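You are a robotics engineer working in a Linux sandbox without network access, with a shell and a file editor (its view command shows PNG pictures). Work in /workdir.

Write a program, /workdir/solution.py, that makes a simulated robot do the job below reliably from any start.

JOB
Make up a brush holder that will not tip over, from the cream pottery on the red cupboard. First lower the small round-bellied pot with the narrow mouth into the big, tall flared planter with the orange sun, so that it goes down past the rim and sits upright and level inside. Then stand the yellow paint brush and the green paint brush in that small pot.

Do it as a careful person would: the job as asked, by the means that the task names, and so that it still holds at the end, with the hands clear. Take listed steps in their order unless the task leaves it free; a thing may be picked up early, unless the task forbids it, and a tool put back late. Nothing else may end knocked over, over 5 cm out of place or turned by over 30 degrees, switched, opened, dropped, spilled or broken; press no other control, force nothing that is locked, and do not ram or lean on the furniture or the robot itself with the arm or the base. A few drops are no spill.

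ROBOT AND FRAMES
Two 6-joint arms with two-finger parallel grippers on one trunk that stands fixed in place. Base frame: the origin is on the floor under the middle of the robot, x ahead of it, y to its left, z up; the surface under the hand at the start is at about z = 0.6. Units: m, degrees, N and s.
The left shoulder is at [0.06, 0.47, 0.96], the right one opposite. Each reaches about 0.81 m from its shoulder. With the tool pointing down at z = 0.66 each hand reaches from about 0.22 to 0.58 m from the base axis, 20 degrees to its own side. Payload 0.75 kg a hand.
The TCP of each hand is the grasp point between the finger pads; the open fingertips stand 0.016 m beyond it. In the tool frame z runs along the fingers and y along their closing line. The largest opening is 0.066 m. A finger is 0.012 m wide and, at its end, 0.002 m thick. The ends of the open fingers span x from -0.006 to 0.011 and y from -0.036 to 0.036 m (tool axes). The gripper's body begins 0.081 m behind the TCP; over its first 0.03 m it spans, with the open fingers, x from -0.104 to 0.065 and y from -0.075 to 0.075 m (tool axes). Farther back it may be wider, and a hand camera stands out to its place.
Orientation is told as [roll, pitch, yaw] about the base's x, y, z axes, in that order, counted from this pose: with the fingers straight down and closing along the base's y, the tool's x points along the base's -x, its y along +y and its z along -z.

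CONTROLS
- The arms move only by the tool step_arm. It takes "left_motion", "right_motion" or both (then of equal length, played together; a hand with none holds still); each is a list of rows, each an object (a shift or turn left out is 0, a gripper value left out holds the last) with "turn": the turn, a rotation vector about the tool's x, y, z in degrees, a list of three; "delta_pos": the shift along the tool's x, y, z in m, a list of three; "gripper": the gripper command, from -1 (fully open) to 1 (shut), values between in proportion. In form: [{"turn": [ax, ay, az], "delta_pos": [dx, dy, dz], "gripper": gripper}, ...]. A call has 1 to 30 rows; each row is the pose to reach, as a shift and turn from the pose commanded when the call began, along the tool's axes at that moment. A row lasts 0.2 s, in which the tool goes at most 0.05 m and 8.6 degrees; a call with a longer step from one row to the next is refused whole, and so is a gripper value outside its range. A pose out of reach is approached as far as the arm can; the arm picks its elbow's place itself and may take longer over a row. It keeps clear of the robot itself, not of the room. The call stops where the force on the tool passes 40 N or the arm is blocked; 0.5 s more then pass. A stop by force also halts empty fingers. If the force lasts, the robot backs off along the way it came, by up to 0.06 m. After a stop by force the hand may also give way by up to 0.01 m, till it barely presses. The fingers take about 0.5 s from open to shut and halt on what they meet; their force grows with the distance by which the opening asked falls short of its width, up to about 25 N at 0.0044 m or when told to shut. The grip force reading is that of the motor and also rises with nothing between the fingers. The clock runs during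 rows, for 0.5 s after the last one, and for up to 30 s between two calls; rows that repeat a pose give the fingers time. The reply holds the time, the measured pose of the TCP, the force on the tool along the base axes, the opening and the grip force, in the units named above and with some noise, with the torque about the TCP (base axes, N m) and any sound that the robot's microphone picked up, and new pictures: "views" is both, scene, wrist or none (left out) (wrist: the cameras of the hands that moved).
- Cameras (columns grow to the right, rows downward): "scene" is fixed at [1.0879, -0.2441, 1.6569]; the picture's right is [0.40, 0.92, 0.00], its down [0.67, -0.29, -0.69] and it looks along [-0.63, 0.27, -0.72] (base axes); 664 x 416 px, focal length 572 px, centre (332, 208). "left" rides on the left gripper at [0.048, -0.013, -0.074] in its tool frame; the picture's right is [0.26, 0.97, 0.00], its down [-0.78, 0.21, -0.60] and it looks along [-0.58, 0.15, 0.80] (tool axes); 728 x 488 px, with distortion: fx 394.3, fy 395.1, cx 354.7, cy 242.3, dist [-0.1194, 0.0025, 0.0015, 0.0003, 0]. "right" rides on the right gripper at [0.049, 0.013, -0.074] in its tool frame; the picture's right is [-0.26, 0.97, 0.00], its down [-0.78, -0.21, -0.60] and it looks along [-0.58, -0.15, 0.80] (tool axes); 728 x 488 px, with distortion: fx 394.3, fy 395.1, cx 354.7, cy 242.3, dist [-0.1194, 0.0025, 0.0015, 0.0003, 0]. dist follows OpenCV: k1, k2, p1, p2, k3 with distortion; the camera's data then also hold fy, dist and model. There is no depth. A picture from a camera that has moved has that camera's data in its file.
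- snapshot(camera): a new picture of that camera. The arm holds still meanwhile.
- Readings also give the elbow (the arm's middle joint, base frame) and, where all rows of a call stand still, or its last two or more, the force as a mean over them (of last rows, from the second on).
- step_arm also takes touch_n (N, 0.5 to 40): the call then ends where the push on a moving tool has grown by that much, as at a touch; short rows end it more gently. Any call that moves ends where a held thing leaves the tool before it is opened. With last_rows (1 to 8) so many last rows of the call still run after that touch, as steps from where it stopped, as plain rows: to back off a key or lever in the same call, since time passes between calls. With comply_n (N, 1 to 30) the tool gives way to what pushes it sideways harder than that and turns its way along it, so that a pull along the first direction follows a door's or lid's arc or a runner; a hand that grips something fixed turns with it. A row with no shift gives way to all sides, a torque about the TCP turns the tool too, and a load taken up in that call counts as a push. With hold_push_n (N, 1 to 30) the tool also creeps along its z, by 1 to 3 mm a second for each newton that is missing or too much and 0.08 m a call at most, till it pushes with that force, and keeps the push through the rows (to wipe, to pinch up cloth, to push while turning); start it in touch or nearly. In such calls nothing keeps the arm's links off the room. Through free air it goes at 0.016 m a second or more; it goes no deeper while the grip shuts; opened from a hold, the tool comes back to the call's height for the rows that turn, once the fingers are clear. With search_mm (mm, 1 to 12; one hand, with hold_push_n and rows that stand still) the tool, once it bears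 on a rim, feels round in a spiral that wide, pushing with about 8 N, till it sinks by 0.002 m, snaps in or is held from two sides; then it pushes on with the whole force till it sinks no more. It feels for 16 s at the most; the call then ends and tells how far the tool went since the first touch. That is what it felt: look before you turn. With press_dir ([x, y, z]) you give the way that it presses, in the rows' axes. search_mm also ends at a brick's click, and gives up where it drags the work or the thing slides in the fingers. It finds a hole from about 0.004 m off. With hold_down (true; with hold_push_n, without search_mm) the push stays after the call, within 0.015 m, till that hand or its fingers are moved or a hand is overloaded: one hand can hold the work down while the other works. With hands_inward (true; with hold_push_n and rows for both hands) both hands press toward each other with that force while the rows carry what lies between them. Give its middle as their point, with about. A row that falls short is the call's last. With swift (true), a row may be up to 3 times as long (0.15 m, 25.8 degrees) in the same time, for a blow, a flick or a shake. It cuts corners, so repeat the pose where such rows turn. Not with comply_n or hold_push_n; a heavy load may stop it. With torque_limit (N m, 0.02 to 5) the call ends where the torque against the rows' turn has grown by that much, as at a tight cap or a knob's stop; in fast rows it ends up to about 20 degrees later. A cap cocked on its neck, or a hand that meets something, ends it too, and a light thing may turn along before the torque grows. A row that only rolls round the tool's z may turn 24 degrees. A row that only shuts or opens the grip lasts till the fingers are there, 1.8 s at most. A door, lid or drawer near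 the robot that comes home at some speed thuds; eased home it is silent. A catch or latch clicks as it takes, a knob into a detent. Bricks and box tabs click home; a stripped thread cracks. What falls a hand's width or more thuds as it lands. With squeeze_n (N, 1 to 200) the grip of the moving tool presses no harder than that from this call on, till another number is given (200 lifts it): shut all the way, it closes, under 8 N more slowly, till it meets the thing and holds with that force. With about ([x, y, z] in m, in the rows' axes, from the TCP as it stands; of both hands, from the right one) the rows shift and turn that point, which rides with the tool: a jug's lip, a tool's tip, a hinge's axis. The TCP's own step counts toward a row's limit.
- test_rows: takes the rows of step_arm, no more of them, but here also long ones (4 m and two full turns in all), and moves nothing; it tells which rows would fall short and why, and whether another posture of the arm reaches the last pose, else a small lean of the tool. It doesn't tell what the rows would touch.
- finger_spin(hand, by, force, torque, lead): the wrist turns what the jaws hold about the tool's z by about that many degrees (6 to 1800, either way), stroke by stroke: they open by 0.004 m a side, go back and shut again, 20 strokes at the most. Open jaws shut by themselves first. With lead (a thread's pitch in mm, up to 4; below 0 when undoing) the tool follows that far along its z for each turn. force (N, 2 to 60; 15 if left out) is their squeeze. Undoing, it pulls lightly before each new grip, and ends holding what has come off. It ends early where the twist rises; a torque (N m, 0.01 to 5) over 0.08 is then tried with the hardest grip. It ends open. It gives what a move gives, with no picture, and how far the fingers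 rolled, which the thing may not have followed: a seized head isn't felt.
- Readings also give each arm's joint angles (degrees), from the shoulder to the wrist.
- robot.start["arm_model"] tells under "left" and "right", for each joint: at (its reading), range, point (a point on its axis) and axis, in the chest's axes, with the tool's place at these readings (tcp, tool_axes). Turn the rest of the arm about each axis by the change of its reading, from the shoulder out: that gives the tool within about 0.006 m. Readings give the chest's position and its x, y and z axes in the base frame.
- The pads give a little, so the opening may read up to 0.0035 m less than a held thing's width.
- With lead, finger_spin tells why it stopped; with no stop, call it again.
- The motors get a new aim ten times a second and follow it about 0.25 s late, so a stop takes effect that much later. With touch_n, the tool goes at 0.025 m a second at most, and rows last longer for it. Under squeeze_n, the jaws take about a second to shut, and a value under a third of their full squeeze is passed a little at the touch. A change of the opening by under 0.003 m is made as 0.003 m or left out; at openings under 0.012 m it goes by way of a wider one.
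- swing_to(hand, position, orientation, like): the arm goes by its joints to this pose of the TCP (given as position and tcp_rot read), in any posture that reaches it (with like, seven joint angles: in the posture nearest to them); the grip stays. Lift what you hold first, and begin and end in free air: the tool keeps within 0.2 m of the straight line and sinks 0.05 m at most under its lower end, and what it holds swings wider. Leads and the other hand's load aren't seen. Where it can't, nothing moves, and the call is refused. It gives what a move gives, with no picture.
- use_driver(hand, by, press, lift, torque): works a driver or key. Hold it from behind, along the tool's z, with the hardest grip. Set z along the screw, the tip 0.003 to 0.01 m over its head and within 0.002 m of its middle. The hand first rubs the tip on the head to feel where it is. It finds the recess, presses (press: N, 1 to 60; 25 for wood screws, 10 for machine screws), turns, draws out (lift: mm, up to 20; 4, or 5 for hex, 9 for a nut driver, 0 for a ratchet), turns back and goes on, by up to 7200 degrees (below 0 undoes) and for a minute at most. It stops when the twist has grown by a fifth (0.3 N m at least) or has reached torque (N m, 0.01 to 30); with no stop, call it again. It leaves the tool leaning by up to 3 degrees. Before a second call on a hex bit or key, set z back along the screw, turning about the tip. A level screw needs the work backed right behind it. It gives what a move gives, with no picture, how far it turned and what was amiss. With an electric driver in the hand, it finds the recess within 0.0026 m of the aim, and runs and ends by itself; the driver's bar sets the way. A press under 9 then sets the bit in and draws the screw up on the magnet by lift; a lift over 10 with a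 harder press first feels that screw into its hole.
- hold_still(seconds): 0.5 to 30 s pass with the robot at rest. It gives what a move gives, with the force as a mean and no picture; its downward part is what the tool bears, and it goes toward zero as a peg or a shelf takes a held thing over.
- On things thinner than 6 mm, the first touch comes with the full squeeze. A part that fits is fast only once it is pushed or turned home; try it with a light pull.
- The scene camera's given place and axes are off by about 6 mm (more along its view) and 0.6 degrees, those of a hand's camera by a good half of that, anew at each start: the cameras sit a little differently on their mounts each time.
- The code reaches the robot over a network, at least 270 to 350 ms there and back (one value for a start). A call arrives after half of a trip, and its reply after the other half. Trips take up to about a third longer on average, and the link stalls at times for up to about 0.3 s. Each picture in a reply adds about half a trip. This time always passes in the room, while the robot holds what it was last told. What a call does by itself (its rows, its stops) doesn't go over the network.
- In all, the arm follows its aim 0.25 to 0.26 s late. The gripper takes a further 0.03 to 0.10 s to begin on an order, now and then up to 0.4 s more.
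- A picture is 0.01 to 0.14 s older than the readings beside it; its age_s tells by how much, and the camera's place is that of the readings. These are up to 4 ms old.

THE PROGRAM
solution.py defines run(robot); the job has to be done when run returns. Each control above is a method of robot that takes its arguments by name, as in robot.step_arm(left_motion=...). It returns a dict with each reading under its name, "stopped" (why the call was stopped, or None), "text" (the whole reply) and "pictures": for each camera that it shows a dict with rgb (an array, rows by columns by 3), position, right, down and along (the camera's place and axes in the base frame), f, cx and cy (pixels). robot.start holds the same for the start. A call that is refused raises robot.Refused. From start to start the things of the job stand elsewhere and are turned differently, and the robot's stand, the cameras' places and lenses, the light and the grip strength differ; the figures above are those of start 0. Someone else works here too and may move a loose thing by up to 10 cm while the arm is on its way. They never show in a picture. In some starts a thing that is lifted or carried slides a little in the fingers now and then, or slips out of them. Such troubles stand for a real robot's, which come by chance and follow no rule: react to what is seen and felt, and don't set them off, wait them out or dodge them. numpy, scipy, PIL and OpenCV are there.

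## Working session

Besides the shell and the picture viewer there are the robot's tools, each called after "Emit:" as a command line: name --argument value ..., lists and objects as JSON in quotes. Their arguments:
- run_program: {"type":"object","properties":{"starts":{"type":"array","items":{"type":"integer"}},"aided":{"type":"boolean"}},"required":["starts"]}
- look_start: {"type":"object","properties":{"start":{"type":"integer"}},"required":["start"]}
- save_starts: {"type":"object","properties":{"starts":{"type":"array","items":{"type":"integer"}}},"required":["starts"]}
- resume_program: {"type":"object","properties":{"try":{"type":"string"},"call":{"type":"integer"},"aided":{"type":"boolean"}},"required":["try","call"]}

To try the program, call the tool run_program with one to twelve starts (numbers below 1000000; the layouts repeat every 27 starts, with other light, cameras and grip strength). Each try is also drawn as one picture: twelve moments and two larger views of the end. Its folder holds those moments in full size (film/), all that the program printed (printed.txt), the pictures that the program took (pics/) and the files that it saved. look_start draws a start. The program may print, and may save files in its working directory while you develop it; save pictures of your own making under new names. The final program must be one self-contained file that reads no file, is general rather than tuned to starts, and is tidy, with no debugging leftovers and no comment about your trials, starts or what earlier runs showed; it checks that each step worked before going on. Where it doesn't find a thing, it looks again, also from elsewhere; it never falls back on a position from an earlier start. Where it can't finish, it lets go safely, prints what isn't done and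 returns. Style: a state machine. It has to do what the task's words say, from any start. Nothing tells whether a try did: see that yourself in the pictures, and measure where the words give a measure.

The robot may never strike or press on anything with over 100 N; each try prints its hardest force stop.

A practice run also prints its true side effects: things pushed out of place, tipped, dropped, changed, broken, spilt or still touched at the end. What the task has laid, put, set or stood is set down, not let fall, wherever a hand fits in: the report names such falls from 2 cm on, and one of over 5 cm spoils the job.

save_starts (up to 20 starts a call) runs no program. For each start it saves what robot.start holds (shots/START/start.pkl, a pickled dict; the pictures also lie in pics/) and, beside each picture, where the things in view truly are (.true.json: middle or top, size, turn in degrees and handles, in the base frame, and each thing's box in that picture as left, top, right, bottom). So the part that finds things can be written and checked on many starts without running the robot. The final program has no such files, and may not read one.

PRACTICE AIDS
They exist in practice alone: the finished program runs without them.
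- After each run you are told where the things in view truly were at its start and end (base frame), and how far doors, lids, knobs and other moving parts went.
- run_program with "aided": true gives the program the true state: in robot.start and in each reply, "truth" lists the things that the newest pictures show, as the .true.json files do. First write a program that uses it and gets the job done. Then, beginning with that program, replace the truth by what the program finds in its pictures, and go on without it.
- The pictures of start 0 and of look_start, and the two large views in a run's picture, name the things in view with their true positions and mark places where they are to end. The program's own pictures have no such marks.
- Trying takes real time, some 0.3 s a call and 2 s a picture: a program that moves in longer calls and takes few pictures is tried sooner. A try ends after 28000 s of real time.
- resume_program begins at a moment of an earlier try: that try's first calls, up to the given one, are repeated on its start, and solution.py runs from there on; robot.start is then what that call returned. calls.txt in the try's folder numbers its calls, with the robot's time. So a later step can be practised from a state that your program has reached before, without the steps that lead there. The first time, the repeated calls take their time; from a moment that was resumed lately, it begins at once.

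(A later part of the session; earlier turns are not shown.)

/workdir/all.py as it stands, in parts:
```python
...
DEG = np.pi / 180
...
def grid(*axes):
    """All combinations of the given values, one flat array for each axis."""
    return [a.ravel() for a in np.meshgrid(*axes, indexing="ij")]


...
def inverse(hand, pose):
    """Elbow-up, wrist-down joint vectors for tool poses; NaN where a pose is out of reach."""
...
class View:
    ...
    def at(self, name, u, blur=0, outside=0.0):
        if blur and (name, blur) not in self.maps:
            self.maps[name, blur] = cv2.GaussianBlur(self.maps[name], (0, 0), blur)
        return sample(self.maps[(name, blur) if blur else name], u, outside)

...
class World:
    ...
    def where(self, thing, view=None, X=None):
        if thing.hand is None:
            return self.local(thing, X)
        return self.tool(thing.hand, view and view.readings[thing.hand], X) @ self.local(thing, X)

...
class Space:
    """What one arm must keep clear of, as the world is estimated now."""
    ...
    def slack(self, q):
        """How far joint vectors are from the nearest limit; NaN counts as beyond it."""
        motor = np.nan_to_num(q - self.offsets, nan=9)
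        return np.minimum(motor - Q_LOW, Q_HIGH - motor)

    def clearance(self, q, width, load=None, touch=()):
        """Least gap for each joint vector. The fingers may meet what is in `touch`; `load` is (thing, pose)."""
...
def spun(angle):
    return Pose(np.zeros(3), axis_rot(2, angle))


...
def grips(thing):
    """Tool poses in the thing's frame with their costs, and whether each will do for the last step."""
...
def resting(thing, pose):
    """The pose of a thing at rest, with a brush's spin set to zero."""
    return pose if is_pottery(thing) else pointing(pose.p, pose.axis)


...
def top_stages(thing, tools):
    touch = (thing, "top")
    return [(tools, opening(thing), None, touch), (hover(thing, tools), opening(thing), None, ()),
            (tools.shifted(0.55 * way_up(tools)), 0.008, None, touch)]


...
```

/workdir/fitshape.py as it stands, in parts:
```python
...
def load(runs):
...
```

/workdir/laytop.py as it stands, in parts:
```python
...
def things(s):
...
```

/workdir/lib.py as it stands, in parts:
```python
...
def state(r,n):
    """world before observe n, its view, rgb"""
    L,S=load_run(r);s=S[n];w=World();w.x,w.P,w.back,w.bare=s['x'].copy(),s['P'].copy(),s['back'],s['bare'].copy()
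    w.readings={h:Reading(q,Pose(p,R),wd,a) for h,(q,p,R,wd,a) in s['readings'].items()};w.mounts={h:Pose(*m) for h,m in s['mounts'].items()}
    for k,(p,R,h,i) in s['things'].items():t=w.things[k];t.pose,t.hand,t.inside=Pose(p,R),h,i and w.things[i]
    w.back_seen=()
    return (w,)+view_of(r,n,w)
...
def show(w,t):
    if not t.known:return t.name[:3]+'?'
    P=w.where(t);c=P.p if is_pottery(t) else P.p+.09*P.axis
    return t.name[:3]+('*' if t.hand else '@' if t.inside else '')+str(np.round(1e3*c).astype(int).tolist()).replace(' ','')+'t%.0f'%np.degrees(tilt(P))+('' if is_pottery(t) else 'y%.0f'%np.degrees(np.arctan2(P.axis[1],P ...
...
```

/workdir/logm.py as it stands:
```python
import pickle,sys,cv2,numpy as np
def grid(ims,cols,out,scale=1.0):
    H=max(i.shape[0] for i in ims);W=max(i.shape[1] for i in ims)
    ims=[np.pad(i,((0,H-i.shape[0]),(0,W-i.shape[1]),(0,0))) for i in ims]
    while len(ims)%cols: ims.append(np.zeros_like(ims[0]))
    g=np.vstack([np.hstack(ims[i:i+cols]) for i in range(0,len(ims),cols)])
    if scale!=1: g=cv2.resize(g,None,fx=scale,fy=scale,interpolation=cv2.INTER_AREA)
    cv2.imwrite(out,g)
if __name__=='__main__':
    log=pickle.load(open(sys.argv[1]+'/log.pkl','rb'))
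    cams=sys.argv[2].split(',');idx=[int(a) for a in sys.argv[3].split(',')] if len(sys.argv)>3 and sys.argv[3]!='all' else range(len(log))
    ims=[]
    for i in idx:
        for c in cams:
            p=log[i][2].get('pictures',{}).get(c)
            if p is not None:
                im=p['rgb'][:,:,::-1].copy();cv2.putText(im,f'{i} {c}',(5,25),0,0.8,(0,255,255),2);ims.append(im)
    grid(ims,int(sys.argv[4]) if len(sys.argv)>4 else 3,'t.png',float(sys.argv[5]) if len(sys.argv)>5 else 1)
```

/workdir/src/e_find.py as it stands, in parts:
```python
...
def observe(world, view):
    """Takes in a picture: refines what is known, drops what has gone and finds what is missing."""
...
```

View /workdir/t.png

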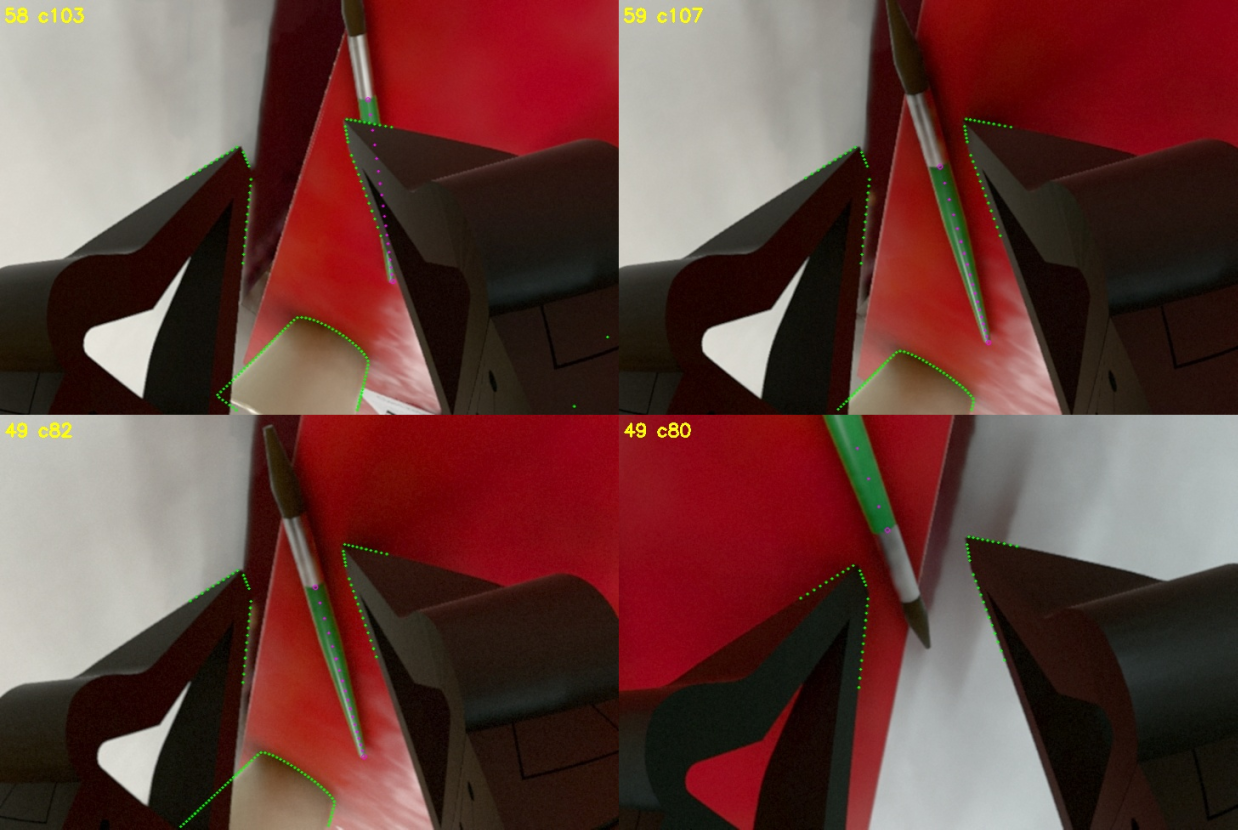

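```bash
cd /workdir && cat > t_far.py <<'E'
from lib import *
r,n=sys.argv[1],int(sys.argv[2]);hand=sys.argv[3] if len(sys.argv)>3 else 'right'
w,v,_=state(r,n);observe(w,v);t=w.things['green'];print(r,show(w,t),show(w,w.things['bowl']),'offs',np.degrees(w.x[w.at[hand,'joints']]).round(1),'back',w.back)
sp=Space(w,hand,other_arm=False);G,gc,_=grips(t);here=resting(t,w.where(t))
st,pi,fl=grid([0.03, 0.055, 0.08, 0.105, 0.122, 0.14], np.arange(-35, 36, 10), [0, 1])
for spin in (19,27):
    tools=here@spun(spin*DEG)@G
    S=top_stages(t,tools)
    q=np.array([inverse(hand,s[0]) for s in S])
    for i in range(len(st)):
        if abs(pi[i])<16 and fl[i]==1 and np.isfinite(q[0,i]).all() and (sp.slack(q[0,i])[1]>-1.5*DEG):
            print(spin,st[i],pi[i],fl[i],'motor',np.degrees(q[0,i]-sp.offsets).round(1),'clear',[round(1e3*float(sp.clearance(q[k,i],*S[k][1:])),1) for k in range(3)])
E
python3 t_far.py 033_start386 56; python3 - <<'E'
import pickle
s=pickle.load(open('/workdir/shots/8/start.pkl','rb'));print([j['range'] for j in s['arm_model']['right']['joints']] if 'joints' in s['arm_model']['right'] else s['arm_model']['right'])
E
```

```text
033_start386 gre[596,-195,603]t90y-60 bow[436,-247,600]t0 offs [ 1.7  0.3 -0.6 -2.2 -2.6  1.1] back (array([ 1.   ,  0.003, -0.   ]), np.float64(0.630591613088753))
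27 0.03 -15 1 motor [ 37.5  70.5 -24.5 -43.   29.7 139.1] clear [-9.5, 41.3, 17.4]
27 0.03 -5 1 motor [ 33.4  68.6 -21.3 -21.7  20.5 116. ] clear [-13.4, 40.4, 16.5]
27 0.03 5 1 motor [ 29.2  68.6 -21.   19.3  18.9  72.9] clear [-17.3, 37.5, 13.5]
27 0.03 15 1 motor [ 25.1  70.1 -23.2  47.3  26.4  43. ] clear [-15.5, 33.0, 9.4]
27 0.055 -15 1 motor [ 34.8  69.9 -23.3 -43.3  27.8 137.2] clear [-13.4, 36.0, 12.3]
27 0.055 -5 1 motor [ 30.6  68.4 -20.8 -18.5  19.5 110.4] clear [-15.3, 38.6, 14.6]
27 0.055 5 1 motor [ 26.4  68.7 -21.1  23.2  19.7  66.7] clear [-14.5, 37.9, 14.2]
27 0.055 15 1 motor [ 22.3  70.5 -24.   47.5  28.1  40.6] clear [-15.0, 35.5, 13.8]
27 0.08 -15 1 motor [ 32.   69.6 -22.5 -43.1  26.1 134.7] clear [-15.5, 34.6, 9.8]
27 0.08 -5 1 motor [ 27.8  68.4 -20.7 -14.5  18.8 104.1] clear [-16.5, 38.5, 14.5]
27 0.08 5 1 motor [ 23.6  68.9 -21.8  26.3  20.7  61.3] clear [-13.1, 40.6, 15.7]
27 0.105 -15 1 motor [ 29.1  69.5 -22.2 -42.2  24.6 131.5] clear [-16.5, 34.6, 9.7]
27 0.105 -5 1 motor [ 24.9  68.5 -21.1  -9.9  18.5  97.1] clear [-11.9, 38.9, 15.2]
27 0.105 5 1 motor [ 20.8  69.4 -22.8  28.6  22.1  56.7] clear [-2.7, 41.7, 19.0]
27 0.122 -15 1 motor [ 27.2  69.5 -22.2 -41.2  23.7 128.9] clear [-11.5, 35.1, 10.6]
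27 0.122 -5 1 motor [ 23.   68.7 -21.6  -6.6  18.6  92.3] clear [-3.2, 40.7, 18.1]
27 0.122 5 1 motor [ 18.9  69.8 -23.9  29.6  23.3  54.1] clear [5.9, 41.7, 25.3]
27 0.14 -15 1 motor [ 25.2  69.6 -22.5 -39.6  22.9 125.7] clear [-2.5, 37.1, 14.1]
27 0.14 -5 1 motor [ 21.   69.1 -22.4  -3.1  18.9  87.1] clear [6.9, 42.4, 24.5]
27 0.14 5 1 motor [ 16.9  70.3 -25.2  30.4  24.6  51.8] clear [5.9, 41.7, 35.2]
{'at': [32.72, 6.26, 0.0, 96.83, -0.03, 77.64, 32.6], 'range': [[-175.0, 175.0], [-104.0, 70.0], [0.0, 0.0], [2.0, 178.0], [-175.0, 175.0], [-105.0, 126.0], [-175.0, 175.0]], 'point': [[0.06, -0.47, -0.0481], [0.06, -0.47, 0.0], [0.06, -0.47, 0.0], [0.1373, -0.4203, 0.2917], [0.3012, -0.315, 0.2464], [0.3832, -0.2624, 0.2238], [0.3821, -0.2632, 0.119]], 'axis': [[0.0, 0.0, 1.0], [-0.5405, 0.8414, 0.0], [0.0, 0.0, 0.0], [-0.5405, 0.8414, 0.0], [0.8195, 0.5264, -0.2265], [-0.5406, 0.8413, -0.0004], [-0.0104, -0.0072, -0.9999]], 'slides': [False, False, False, False, False, False, False], 'tcp': [0.3812, -0.2638, 0.024], 'tool_axes': [[-1.0, -0.0013, 0.0096], [-0.0014, 1.0, -0.0072], [-0.0096, -0.0072, -0.9999]]}
```

```bash
cd /workdir && sed -n 104,112p runs/033_start386/calls.txt | cut -c1-200; sed -n 80,87p runs/033_start440/calls.txt | cut -c1-200; python3 - <<'E'
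import pickle,numpy as np
L=pickle.load(open('runs/033_start386/log.pkl','rb'))
for i in range(105,112):
    n,k,o=L[i];r=k.get('right_motion',[])
    print(i,n,len(r),[np.round(x.get('gripper',9),2) for x in r][:8],np.round(r[-1]['delta_pos'],4) if r else '',o['right_position'],o['right_grip_width'],o['right_grip_force'],o['right_joint angles'],o['right_contact_force'])
E
```

```text
104 262.9 s step_arm
105 264.1 s step_arm
106 265.9 s step_arm
107 267.0 s step_arm
108 269.9 s step_arm
109 271.4 s step_arm
110 272.8 s step_arm
111 273.8 s swing_to
112 275.2 s step_arm
80 204.8 s step_arm
81 206.4 s step_arm
82 207.5 s step_arm
83 210.3 s step_arm
84 211.9 s step_arm
85 213.3 s step_arm
86 214.5 s swing_to
87 215.9 s step_arm
105 step_arm 2 [np.int64(9), np.int64(9)] [-0.0054  0.0125  0.002 ] [0.6123, -0.254, 0.6348] 0.0317 0.1 [16.7, 65.5, 0.0, 74.6, 59.6, 16.3, -157.9] [4.7, -0.5, 2.1]
106 step_arm 5 [np.int64(9), np.int64(9), np.int64(9), np.int64(9), np.int64(9)] [ 0.0025 -0.0013  0.0101] [0.6139, -0.2525, 0.6257] 0.032 0.1 [16.8, 67.2, 0.0, 73.2, 61.8, 15.8, -159.9] [-14.6, -5.9, 18.7]
107 step_arm 1 [np.int64(9)] [0. 0. 0.] [0.6141, -0.2524, 0.6257] 0.032 0.5 [16.8, 67.2, 0.0, 73.2, 61.9, 15.8, -159.9] [-13.8, -4.4, 18.4]
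108 step_arm 9 [np.float64(0.64), np.int64(9), np.int64(9), np.int64(9), np.int64(9), np.int64(9), np.int64(9), np.int64(9)] [-0.0017  0.0043  0.0053] [0.6143, -0.2504, 0.6202] 0.0122 0.8 [16.9, 68.2, 0.0, 72.3, 62.8, 15.9, -160.6] [-11.2, -3.5, 15.7]
109 step_arm 2 [np.float64(1.0), np.float64(1.0)] [0. 0. 0.] [0.6151, -0.2501, 0.6207] 0.0081 33.3 [16.9, 68.2, 0.0, 72.2, 63.7, 15.9, -161.4] [-8.9, -2.5, 14.4]
110 step_arm 7 [np.int64(9), np.int64(9), np.int64(9), np.int64(9), np.int64(9), np.int64(9), np.int64(9)] [-0.0078 -0.0397 -0.0479] [0.6137, -0.2509, 0.6181] 0.0 24.5 [16.9, 68.5, 0.0, 72.1, 62.5, 16.0, -160.4] [2.6, 0.6, -1.0]
111 swing_to 0 []  [0.6135, -0.2511, 0.6181] 0.0 24.1 [16.9, 68.5, 0.0, 72.1, 62.4, 15.9, -160.5] [3.7, 0.2, 3.5]
```

```bash
cd /workdir; ls; wc -l src/*.py; cat build.sh
```

```text
__pycache__
all.py
build.sh
e1.py
e2.py
e3.py
e4.py
e5.py
ed.py
endm.py
fitfinger.py
fitshape.py
laytop.py
lib.py
logm.py
m0.png
m1.png
m2.png
ml.png
mont.py
mr.png
o0.txt
o1.txt
old
pics
runs
shape.pkl
shots
solution.py
src
start0
summ.py
syn0.txt
syn1.txt
t.png
t1.py
t2.png
t2.py
t3.py
t_astray.py
t_back.py
t_beam.py
t_far.py
t_goal.py
t_gone.py
t_head.py
t_log.py
t_mis2.py
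t_misfit.py
t_moves.py
t_noway.py
t_path.py
t_plan.py
t_scene.py
t_show.py
t_stand.py
t_syn.py
t_tip.py
t_tip2.py
t_tipdata.py
t_tipplan.py
tip.pkl
topview.py
tr.sh
vm.py
   156 src/a_kin.py
    89 src/b_view.py
   269 src/c_things.py
   322 src/d_world.py
   370 src/e_find.py
   192 src/f_space.py
   356 src/g_plan.py
   130 src/h_arm.py
   524 src/i_job.py
   122 src/z_dev.py
  2530 total
#!/bin/sh
# ./build.sh dev ['{"pot":3}'] | final
cd /workdir; if [ "$1" = final ]; then cat src/[a-y]_*.py > solution.py; else cat src/[a-z]_*.py > solution.py; [ -n "$2" ] && sed -i "s/^INJECT = {}   #INJ/INJECT = $2/" solution.py; fi; python3 -m py_compile solution.py && wc -l solution.py
```

```bash
cd /workdir; cat src/i_job.py
```

```text
# ---------------------------------------------------------------- the job as a state machine

MAX_SETBACKS, MAX_PLANS = 16, 28
HELD_WIDTH = (0.001, 0.011)        # openings at which the fingers hold a wall or a handle
LEVEL = 10 * DEG                   # a pot that stands on its base is seen to lean less than this
HARD_PLAN = 8                      # a plan that costs more is a reason to make room
TASKS = {"pot": "the small pot does not sit level in the planter",
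         "yellow": "the yellow brush does not stand in the pot",
         "green": "the green brush does not stand in the pot"}


class Job:
    """Each state is a method that does one step, checks it and returns the next state."""

    def __init__(self, robot):
        self.robot, self.world = robot, World()
        for hand in HANDS:
            self.world.note_reading(hand, read_arm(hand, robot.start))
        self.arms = {hand: Arm(robot, self.world, hand) for hand in HANDS}
        self.pot, self.planter = self.world.things["pot"], self.world.things["planter"]
        self.order = [self.world.things[name] for name in TASKS]
        self.brushes = self.order[1:]
        self.eye = np.array(robot.start["pictures"]["scene"]["position"])
        self.parked, self.moving = set(), HANDS[0]
        self.looks = dict.fromkeys(HANDS, 0)                    # pictures that tied each hand to the room
        self.plans = dict.fromkeys(self.order, 0)
        self.failed = {thing: [] for thing in self.world.things.values()}
        self.misfits = {thing: [] for thing in self.order}
        self.slid = np.zeros(3)                                 # how far the planter has been slid
        self.setbacks = self.seatings = self.carries = 0
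        self.plan = self.goal = self.wanted = self.last_state = None

    def run(self):
        state = self.survey
        while state:
            try:
                self.last_state, state = state, state()
            except (Setback, ArithmeticError, LookupError, ValueError) as setback:
                print("Setback:", setback)
                self.setbacks += 1
                state = self.recover if self.setbacks < MAX_SETBACKS else self.give_up

    # what is known

    def is_done(self, thing):
        if thing.inside is not goal_vessel(self.world, thing):
            return False
        pose = self.world.where(thing)
        return thing is not self.pot or tilt(pose) < LEVEL and pose.p[2] < TOP + FLOOR + 0.006

    def to_do(self):
        """The things still to be dealt with. A pot that will not get more level is left as it is."""
        settled = self.pot.inside and (self.seatings > 2 or len(self.world.contents(self.planter)) > 1)
        left = [t for t in self.order if not self.is_done(t) and not (t is self.pot and settled)]
        if self.pot in left and self.plans[self.pot] >= MAX_PLANS:
            return []
        return [t for t in left if self.plans[t] < MAX_PLANS]

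    def missing(self):
        return self.world.back is None or not all(t.known for t in (self.planter, self.pot, self.wanted))

    def held(self):
        return next((t for t in self.order if t.hand), None)

    def grips_something(self, hand):
        return HELD_WIDTH[0] < self.arms[hand].width < HELD_WIDTH[1]

    def grip_pose(self):
        thing = self.plan.thing
        return resting(thing, self.world.where(thing)) @ spun(self.plan.spin) @ self.plan.grip

    def goal_origin(self):
        """What `self.goal` is counted from: a goal in a vessel moves with the estimate of that vessel."""
        if self.plan.relay is not None:
            return np.zeros(3)
        vessel = goal_vessel(self.world, self.plan.thing)
        if not vessel.known:
            raise Setback(f"{vessel} is no longer where it was")
        return self.world.where(vessel).p

    def goal_tool(self, share=0.0):
        """The tool pose that has the held thing at its goal, or this share of the way up from it."""
        thing, goal = self.plan.thing, self.goal.shifted(self.goal_origin())
        rise = goal_rise(self.world, thing, goal) if self.plan.relay is None else 0.03 * UP
        return goal.shifted(share * rise) @ self.world.local(thing).inv()

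    # looking and going places

    def take_in(self, pictures):
        """Feeds pictures to the estimate and returns their views, that of the scene first."""
        views = [View(name, pictures[name], self.world.readings) for name in ("scene",) + HANDS if name in pictures]
        for view in views:
            observe(self.world, view)
            if view.camera != "scene" and view.matches() > 60:
                self.looks[view.camera] += 1
        return views

    def look(self, hand, scene=True):
        if self.held():
            self.world.allow_slide(self.held())
        pictures = self.arms[hand].rest(views="both" if scene else "wrist")["pictures"]
        if self.held() and not self.grips_something(self.held().hand):
            raise Setback(f"{self.held()} is no longer in the hand")
        return self.take_in({name: p for name, p in pictures.items() if name in ("scene", hand)})

    def park(self, hand):
        if hand in self.parked:
            return
        self.moving = hand
        for q in choose_park(self.world, hand, self.eye):
            if self.arms[hand].travel(q):
                return self.parked.add(hand)
        raise Setback(f"no place to park the {hand} arm")

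    def look_clear(self):
        """Takes a picture of the scene with both arms parked, and corrects what they had hidden before."""
        for hand in HANDS:
            self.park(hand)
        view = self.take_in(self.robot.snapshot(camera="scene")["pictures"])[0]
        find_back(self.world, view)
        mistaken = mistaken_vessels(self.world, view) if self.world.back else []
        for vessel in mistaken:
            self.world.forget(vessel)
        if mistaken:
            observe(self.world, view)

    def travel(self, hand, q, width=None):
        """Gets the other arm out of the way and goes to a true joint vector; tells whether there was a path."""
        self.park(other_hand(hand))
        self.parked.discard(hand)
        self.moving, thing = hand, self.held()
        return self.arms[hand].travel(q, width, thing and (thing, self.world.local(thing)))

    def face(self, hand, targets, steep=False, avoid=()):
        """Points a hand's camera at the targets; tells whether that could be done."""
        self.park(other_hand(hand))
        q = choose_view(self.world, hand, targets, steep, avoid)
        return q is not None and self.travel(hand, q, FULL_OPEN)

    def look_round(self, centre, size):
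        """Yields the views so far as the cameras look down on a place from up to three sides."""
        targets, scene, views = centre + size * heading(np.arange(4) * np.pi / 2), [], []
        first = min(HANDS, key=lambda hand: length(SHOULDER[hand] - centre) - 0.2 * (hand == self.moving))
        for hand in [first, first, other_hand(first), other_hand(first), first]:
            if len(views) < 3 and self.face(hand, targets, True, [view.fitted.p for view in views]):
                *scene, view = self.look(hand)
                views.append(view)
                yield scene + views

    def look_into(self, vessel):
        """Finds anew what is in a vessel, and looks whether a missing brush has come to rest at it."""
        world, witnesses = self.world, {}
        brushes = [t for t in self.brushes if not t.known or t in world.contents(vessel)]
        for views in self.look_round(world.where(vessel).p + 0.12 * UP, 0.07):
            fits, count = views[-1].matched.get("pot", (0, 0))
            if self.pot.inside is vessel and fits < 0.55 * count:
                world.forget(self.pot)
                observe(world, views[-1])
            if not vessel.known:
                return
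            witnesses = {t: locate_brush(world, views, t, vessel) for t in brushes if t.inside or not t.known}
            settled = vessel is not self.planter or self.is_done(self.pot)
            if len(views) > 2 and settled and all(count > 1 for count in witnesses.values()):
                break
        for brush, count in witnesses.items():
            if not count:
                world.forget(brush)

    def back_off(self, hand):
        """Leaves whatever the hand is close to, by the straight way that has most room."""
        arm, space = self.arms[hand], Space(self.world, hand)
        ways = unit([UP, UP - arm.tool.axis, -arm.tool.axis])
        q = inverse(hand, arm.tool.shifted(ways[:, None] * np.linspace(0.01, 0.06, 6)[:, None]))
        room = np.minimum(space.clearance(np.nan_to_num(q), arm.width), 0.03).mean(1)
        room[space.slack(q)[:, -1].min(1) < -2 * DEG] = -1
        if room.max() > -1 and space.clearance(self.world.joints(hand), arm.width) < 0.04:
            arm.line(arm.tool.shifted(0.06 * ways[room.argmax()]))

    def press_down(self, hand, target):
        """Sinks onto a tool pose in which the fingertips or the load meet what is under them."""
        arm = self.arms[hand]
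        arm.line(target.shifted(0.01 * UP), 0.012)
        arm.trim(target.shifted(0.01 * UP), 0.003)
        arm.line(target.shifted(-0.003 * UP), 0.006, free=False)

    # states

    def survey(self):
        self.take_in(self.robot.start["pictures"])
        for hand in HANDS:
            self.arms[hand].resync()
        self.look_clear()
        return self.decide

    def decide(self):
        if self.world.upset and self.pot.inside:
            return self.inspect
        to_do = self.to_do()
        if not to_do:
            return self.finish
        thing = self.wanted = self.pot if self.pot in to_do else min(to_do, key=lambda t: self.plans[t] // 7)
        self.plans[thing] += 1
        if self.missing():
            return self.search
        if thing is self.pot and self.world.upset:
            return self.examine
        self.plan = choose_plan(self.world, thing, self.failed[thing], self.misfits[thing])
        seen_enough = self.looks[self.plan.hand] > 1 if self.plan else self.last_state == self.look_again
        if not seen_enough:
            return self.look_again
        if self.plan is None or self.plan.cost > HARD_PLAN:
            others = [t for t in to_do if t is not thing and t.known]
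            self.plan = choose_slide(self.world, [thing] + others, self.slid) or self.plan
        if self.plan is None:
            print(f"No way is seen to get {thing} to its place")
            self.plans[thing] += 6
            return self.decide
        return self.approach

    def look_again(self):
        """Looks at the wanted thing with the hand that is to take it; with no plan, at the whole top first."""
        targets = self.world.where(self.wanted).apply(self.wanted.spheres()[0][::5])
        hand = self.plan.hand if self.plan else nearest_hands(targets.mean(0))[0]
        if self.plan is None:
            self.look_clear()
        self.looks[hand] += 1
        if self.face(hand, targets):
            self.look(hand)
        return self.decide

    def search(self):
        """Looks for what is missing: with the arms out of the way, into the planter, then all along the top."""
        self.world.upset |= not self.pot.known
        self.look_clear()
        for hand in HANDS:
            if self.missing():
                self.look(hand, scene=False)
        stops = []
        if self.planter.known:
            stops.append(self.world.where(self.planter).apply(self.planter.rings[-1, ::8]))
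        if self.world.back is not None:
            normal, offset = self.world.back
            middle = (offset - TOP_DEPTH / 2) * normal + TOP * UP
            along = np.cross(UP, normal)
            patch = middle - 0.45 * normal[1] * along + 0.06 * heading(np.arange(3) * 2 * np.pi / 3)
            stops += [patch + side * along + depth * normal for side in (0, 0.2, -0.2, 0.4, -0.4)
                      for depth in (0.09, -0.09)]
        for targets in stops:
            if not self.missing():
                return self.decide
            for hand in nearest_hands(targets.mean(0)):
                if self.face(hand, targets):
                    self.look(hand)
                    break
        for vessel in self.world.vessels():
            if self.missing() and self.wanted in self.brushes and vessel.known and vessel.on_top:
                self.look_into(vessel)
        if self.missing():
            print(f"What is needed for {self.wanted} was not found")
            self.plans[self.wanted] += MAX_PLANS // 2
        return self.decide

    def examine(self):
        """Looks at the pot from two places above it, to tell whether it still stands upright."""
        spot, views = self.world.middle(self.pot), []
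        for views in self.look_round(spot, 0.05):
            if len(views) > 2:
                break
        score, pose = find_attitude(self.world, views[1:] or self.look(self.moving), spot)
        self.world.forget(self.pot)
        if score > 0.25:
            self.world.upset = False
            self.world.put_on_top(self.pot, pose, 0.004)
            self.look(self.moving)
        return self.decide

    def approach(self):
        hand, thing = self.plan.hand, self.plan.thing
        planned, start = self.grip_pose(), self.world.where(thing).p
        if not self.travel(hand, inverse(hand, hover(thing, planned)), opening(thing)):
            self.failed[thing].append((hand, planned))
            return self.decide
        self.world.loosen(thing, [0.002, 0.002, 0])
        view = self.look(hand)[-1]
        if thing.on_top and thing.known and self.world.evidence(view, thing)[0] < 0.1:
            self.world.forget(thing)
        if not thing.known or length(self.grip_pose().p - planned.p) > 0.015:
            return self.decide
        if not np.isfinite(Space(self.world, hand).cost(top_stages(thing, self.grip_pose()[None]), -0.002)[0]):
            return self.decide
        if thing is self.planter:
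            self.plan = self.plan._replace(relay=self.plan.relay.shifted(self.world.where(thing).p - start))
        self.arms[hand].trim(hover(thing, self.grip_pose()), 0.005)
        return self.push if self.plan.push else self.grasp

    def push(self):
        """Tips the fallen pot back onto its base by the top of its rim."""
        arm, target = self.arms[self.plan.hand], self.grip_pose()
        way, upright = righting_stroke(self.world.where(self.pot))
        self.misfits[self.pot].append(self.plan)
        arm.line(target, 0.012, POT_LOOSE)
        arm.trim(target)
        self.world.upset = True
        for point in way[1:]:
            arm.line(Pose(point, target.R), 0.005, free=False)
        self.world.put_on_top(self.pot, upright, 0.01)
        arm.line(hover(self.pot, arm.tool))
        return self.decide

    def grasp(self):
        hand, thing = self.plan.hand, self.plan.thing
        arm, target = self.arms[hand], self.grip_pose()
        self.failed[thing].append((hand, target))
        dip = lies_flat(thing) * abs(target.R[2, 1]) * (arm.width - 0.008) / 2    # the lower fingertip lands first
        if lies_flat(thing):
            self.press_down(hand, target.shifted(dip * UP))
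        else:
            arm.line(target, 0.012)
            arm.trim(target)
        self.look(hand, scene=False)
        if not thing.known or length(self.grip_pose().p - arm.tool.p) > 0.014:
            raise Setback(f"{thing} is not between the fingers")
        if dip > 0.001:
            arm.line(target.shifted(-0.003 * UP), 0.002, width=0.012, free=False)
        arm.shut()
        if not self.grips_something(hand):
            raise Setback(f"the fingers missed {thing}")
        if thing is self.planter:
            return self.slide
        miss = (arm.tool.inv() @ self.grip_pose()).p * [1, 0, 1]
        held = (spun(self.plan.spin if is_pottery(thing) else 0) @ self.plan.grip).inv().shifted(miss)
        turn = np.array([7, 1, 4] if is_pottery(thing) else [1, 4, 1]) * DEG
        self.world.put(thing, held, [0.001] * 3, turn, hand, pivot=np.zeros(3))
        self.carries = 0
        return self.lift

    def slide(self):
        """Draws the planter along the top, with the gripped side eased up so that it trails and cannot trip."""
        arm, start = self.arms[self.plan.hand], self.world.where(self.planter).p
        tool, shift = arm.tool, (self.plan.relay.p - start) * [1, 1, 0]
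        ease = 0.003 * UP if (tool.p - start) @ shift > 0 else 0
        self.slid += shift
        arm.line(tool.shifted(shift + ease), 0.004, free=False)
        arm.line(tool.shifted(shift), 0.004, free=False)
        moved = (arm.tool.p - tool.p) * [1, 1, 0]
        self.slid += moved - shift
        arm.rest(POT_OPEN, rows=2)
        self.world.put_on_top(self.planter, self.world.where(self.planter).shifted(moved), 0.004)
        for thing in self.world.contents(self.planter):
            self.world.put_inside(thing, self.world.where(thing).shifted(moved), thing.inside)
        arm.line(hover(self.planter, arm.tool))
        self.failed[self.planter].pop()
        return self.inspect

    def lift(self):
        thing, hand = self.held(), self.held().hand
        arm, pose = self.arms[hand], self.world.where(thing)
        low, rise = min(pose.p, pose.p + thing.height * pose.axis, key=lambda end: end[2]), 0.75 * way_up(arm.tool)
        for vessel in self.world.vessels():
            if vessel.on_top and length((low - self.world.where(vessel).p)[:2]) < vessel.radius:
                rise = max(TOP + vessel.height + 0.022 - low[2], 0.01) * UP
        if self.world.beyond_lost(low) < 0.02:
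            rise = (TOP + Brush.LENGTH + 0.03 - low[2]) * UP
        arm.line(arm.tool.shifted(rise), 0.012)
        colour, bare, _ = self.world.evidence(self.look(hand)[-1], thing)
        if bare > 0.3 and bare > colour:
            raise Setback(f"{thing} is not seen in the hand")
        return self.carry

    def choose_goal(self):
        """Picks the end pose that suits the grip as it now is; failing that, a place on the top."""
        thing, hand = self.held(), self.held().hand
        space, grip = Space(self.world, hand), self.world.local(thing).inv()[None]

        def best(poses, costs):
            costs = costs + 0.5 * length((inverse(hand, poses @ grip) - self.world.joints(hand)) * REACH)
            order = cheapest(np.nan_to_num(costs.ravel(), nan=np.inf, posinf=np.inf), 1)
            return poses[np.unravel_index(order[0], costs.shape)] if len(order) else None

        def best_on_top(spots, costs):
            costs = top_costs(space, thing, spots, grip)[:, 0] + costs[:, None]
            return best(spots[:, None] @ spun(spins(thing)[0]), costs)

        goal, relay = None, self.plan.relay
        if self.carries <= 3 and relay is None and goal_vessel(self.world, thing).known:
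            poses, costs = goal_poses(self.world, thing)
            goal = best(poses, costs + goal_costs(space, thing, poses, grip)[0])
        elif self.carries <= 3 and relay is not None and room_on_top(self.world, thing, relay[None])[0] > 0:
            goal = best_on_top(relay[None], np.zeros(1))
        if goal is None:
            spots, costs = free_spots(self.world, thing)
            goal = best_on_top(spots, costs + 0.5 * self.world.random.random(len(costs)))
            if goal is None:
                raise Setback(f"no place is seen for {thing}")
            if relay is None:
                self.misfits[thing].append(self.plan)
            self.plan = self.plan._replace(relay=resting(thing, goal))
        self.goal = goal.shifted(-self.goal_origin())

    def carry(self):
        thing, hand = self.held(), self.held().hand
        self.carries += 1
        if self.carries > 7:
            raise Setback(f"{thing} cannot be brought anywhere")
        self.choose_goal()
        planned = self.goal_tool(1)
        if not self.travel(hand, inverse(hand, planned)):
            return self.carry
        self.look(hand)
        above = self.goal_tool(1)
        if length(above.p - planned.p) > 0.02 or length(rotvec(above.R @ planned.R.T)) > 6 * DEG:
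            return self.carry
        self.arms[hand].trim(above, 0.005)
        return self.lower

    def lower(self):
        thing, hand = self.held(), self.held().hand
        arm = self.arms[hand]
        if self.plan.relay is None:
            halfway = self.goal_tool(0.5 if is_pottery(thing) else 0.7)
            arm.line(halfway)
            arm.trim(halfway)
            self.look(hand)
        bears_on_it = is_pottery(thing) or self.plan.relay is not None
        if bears_on_it:
            self.press_down(hand, self.goal_tool())
        else:
            arm.line(self.goal_tool(), 0.01, free=False)
        for _ in range(2):
            self.look(hand, scene=not bears_on_it)
            off = self.world.where(thing).p - self.goal.p - self.goal_origin()
            if off[2] < (0.004 if bears_on_it else 0.008) and length(off[:2]) < 0.015:
                return self.release
            if off[2] > 0.015 or length(off[:2]) >= 0.015:
                break
            arm.line(self.goal_tool().shifted(-0.004 * UP), 0.005, free=False)
        if off[2] < 0.008 and length(off[:2]) < 0.015:
            return self.release
        raise Setback(f"{thing} does not go down to its place")

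    def release(self):
        thing, hand = self.held(), self.held().hand
        arm, pose = self.arms[hand], self.world.where(thing)
        if self.plan.relay is not None:
            self.world.put_on_top(thing, pose, 0.004)
            arm.rest(POT_OPEN if is_pottery(thing) else POT_LOOSE, rows=2)
            arm.line(hover(thing, arm.tool))
            self.failed[thing].pop()
            self.look(hand)
            return self.decide
        if is_pottery(thing):
            upright = Pose(pose.p * [1, 1, 0] + (TOP + FLOOR) * UP, rot(np.cross(pose.axis, UP)) @ pose.R)
            self.world.put_inside(thing, upright, self.planter)
            self.seatings += 1
            arm.rest(POT_LOOSE, rows=2)
            arm.line(backed(arm.tool, 0.03))
            arm.line(arm.tool.shifted(0.04 * UP))
        else:
            self.world.put_inside(thing, pose, self.pot)
            arm.rest(BRUSH_OPEN, rows=2)
            arm.line(backed(arm.tool, 0.06))
        return self.inspect

    def inspect(self):
        """Checks what the planter now holds."""
        self.world.upset &= not self.pot.inside
        if self.planter.known:
            self.look_into(self.planter)
        return self.decide

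    def recover(self):
        """Goes on with what is still in the hand; else lets go, backs off and looks afresh."""
        hand, thing = self.moving, self.held()
        arm = self.arms[hand]
        if thing and self.grips_something(hand) and self.carries <= 7:
            self.carries += 1
            return self.lift
        self.world.upset = True
        if thing:
            self.let_go()
        elif arm.width < POT_LOOSE:
            arm.rest(POT_LOOSE, rows=2)
        with suppress(Setback):
            self.back_off(hand)
        self.look(hand)
        return self.decide

    def let_go(self):
        """Lowers what is held straight down until it bears on something, and opens the hand."""
        thing = self.held()
        arm = self.arms[thing.hand]
        lowest = self.world.where(thing).apply(thing.spheres()[0])[:, 2].min() - 0.01
        self.world.forget(thing)
        if self.grips_something(arm.hand):
            with suppress(Setback):
                arm.line(arm.tool.shifted((TOP - lowest) * UP), 0.008, free=False, touch_n=10)
        arm.rest(POT_OPEN, rows=2)

    def finish(self):
        self.look_clear()
        return self.decide if self.to_do() else self.report

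    def give_up(self):
        with suppress(Setback, ArithmeticError, LookupError, ValueError):
            if self.held():
                self.let_go()
            self.arms[self.moving].rest(max(self.arms[self.moving].width, POT_LOOSE))
            self.back_off(self.moving)
            for hand in HANDS:
                self.park(hand)
        return self.report

    def report(self):
        undone = [TASKS[thing.name] for thing in self.order if not self.is_done(thing)]
        if undone:
            print("Not done:", "; ".join(undone))
        else:
            print("Done: the pot sits in the planter and both brushes stand in it")


def run(robot):
    Job(robot).run()
```

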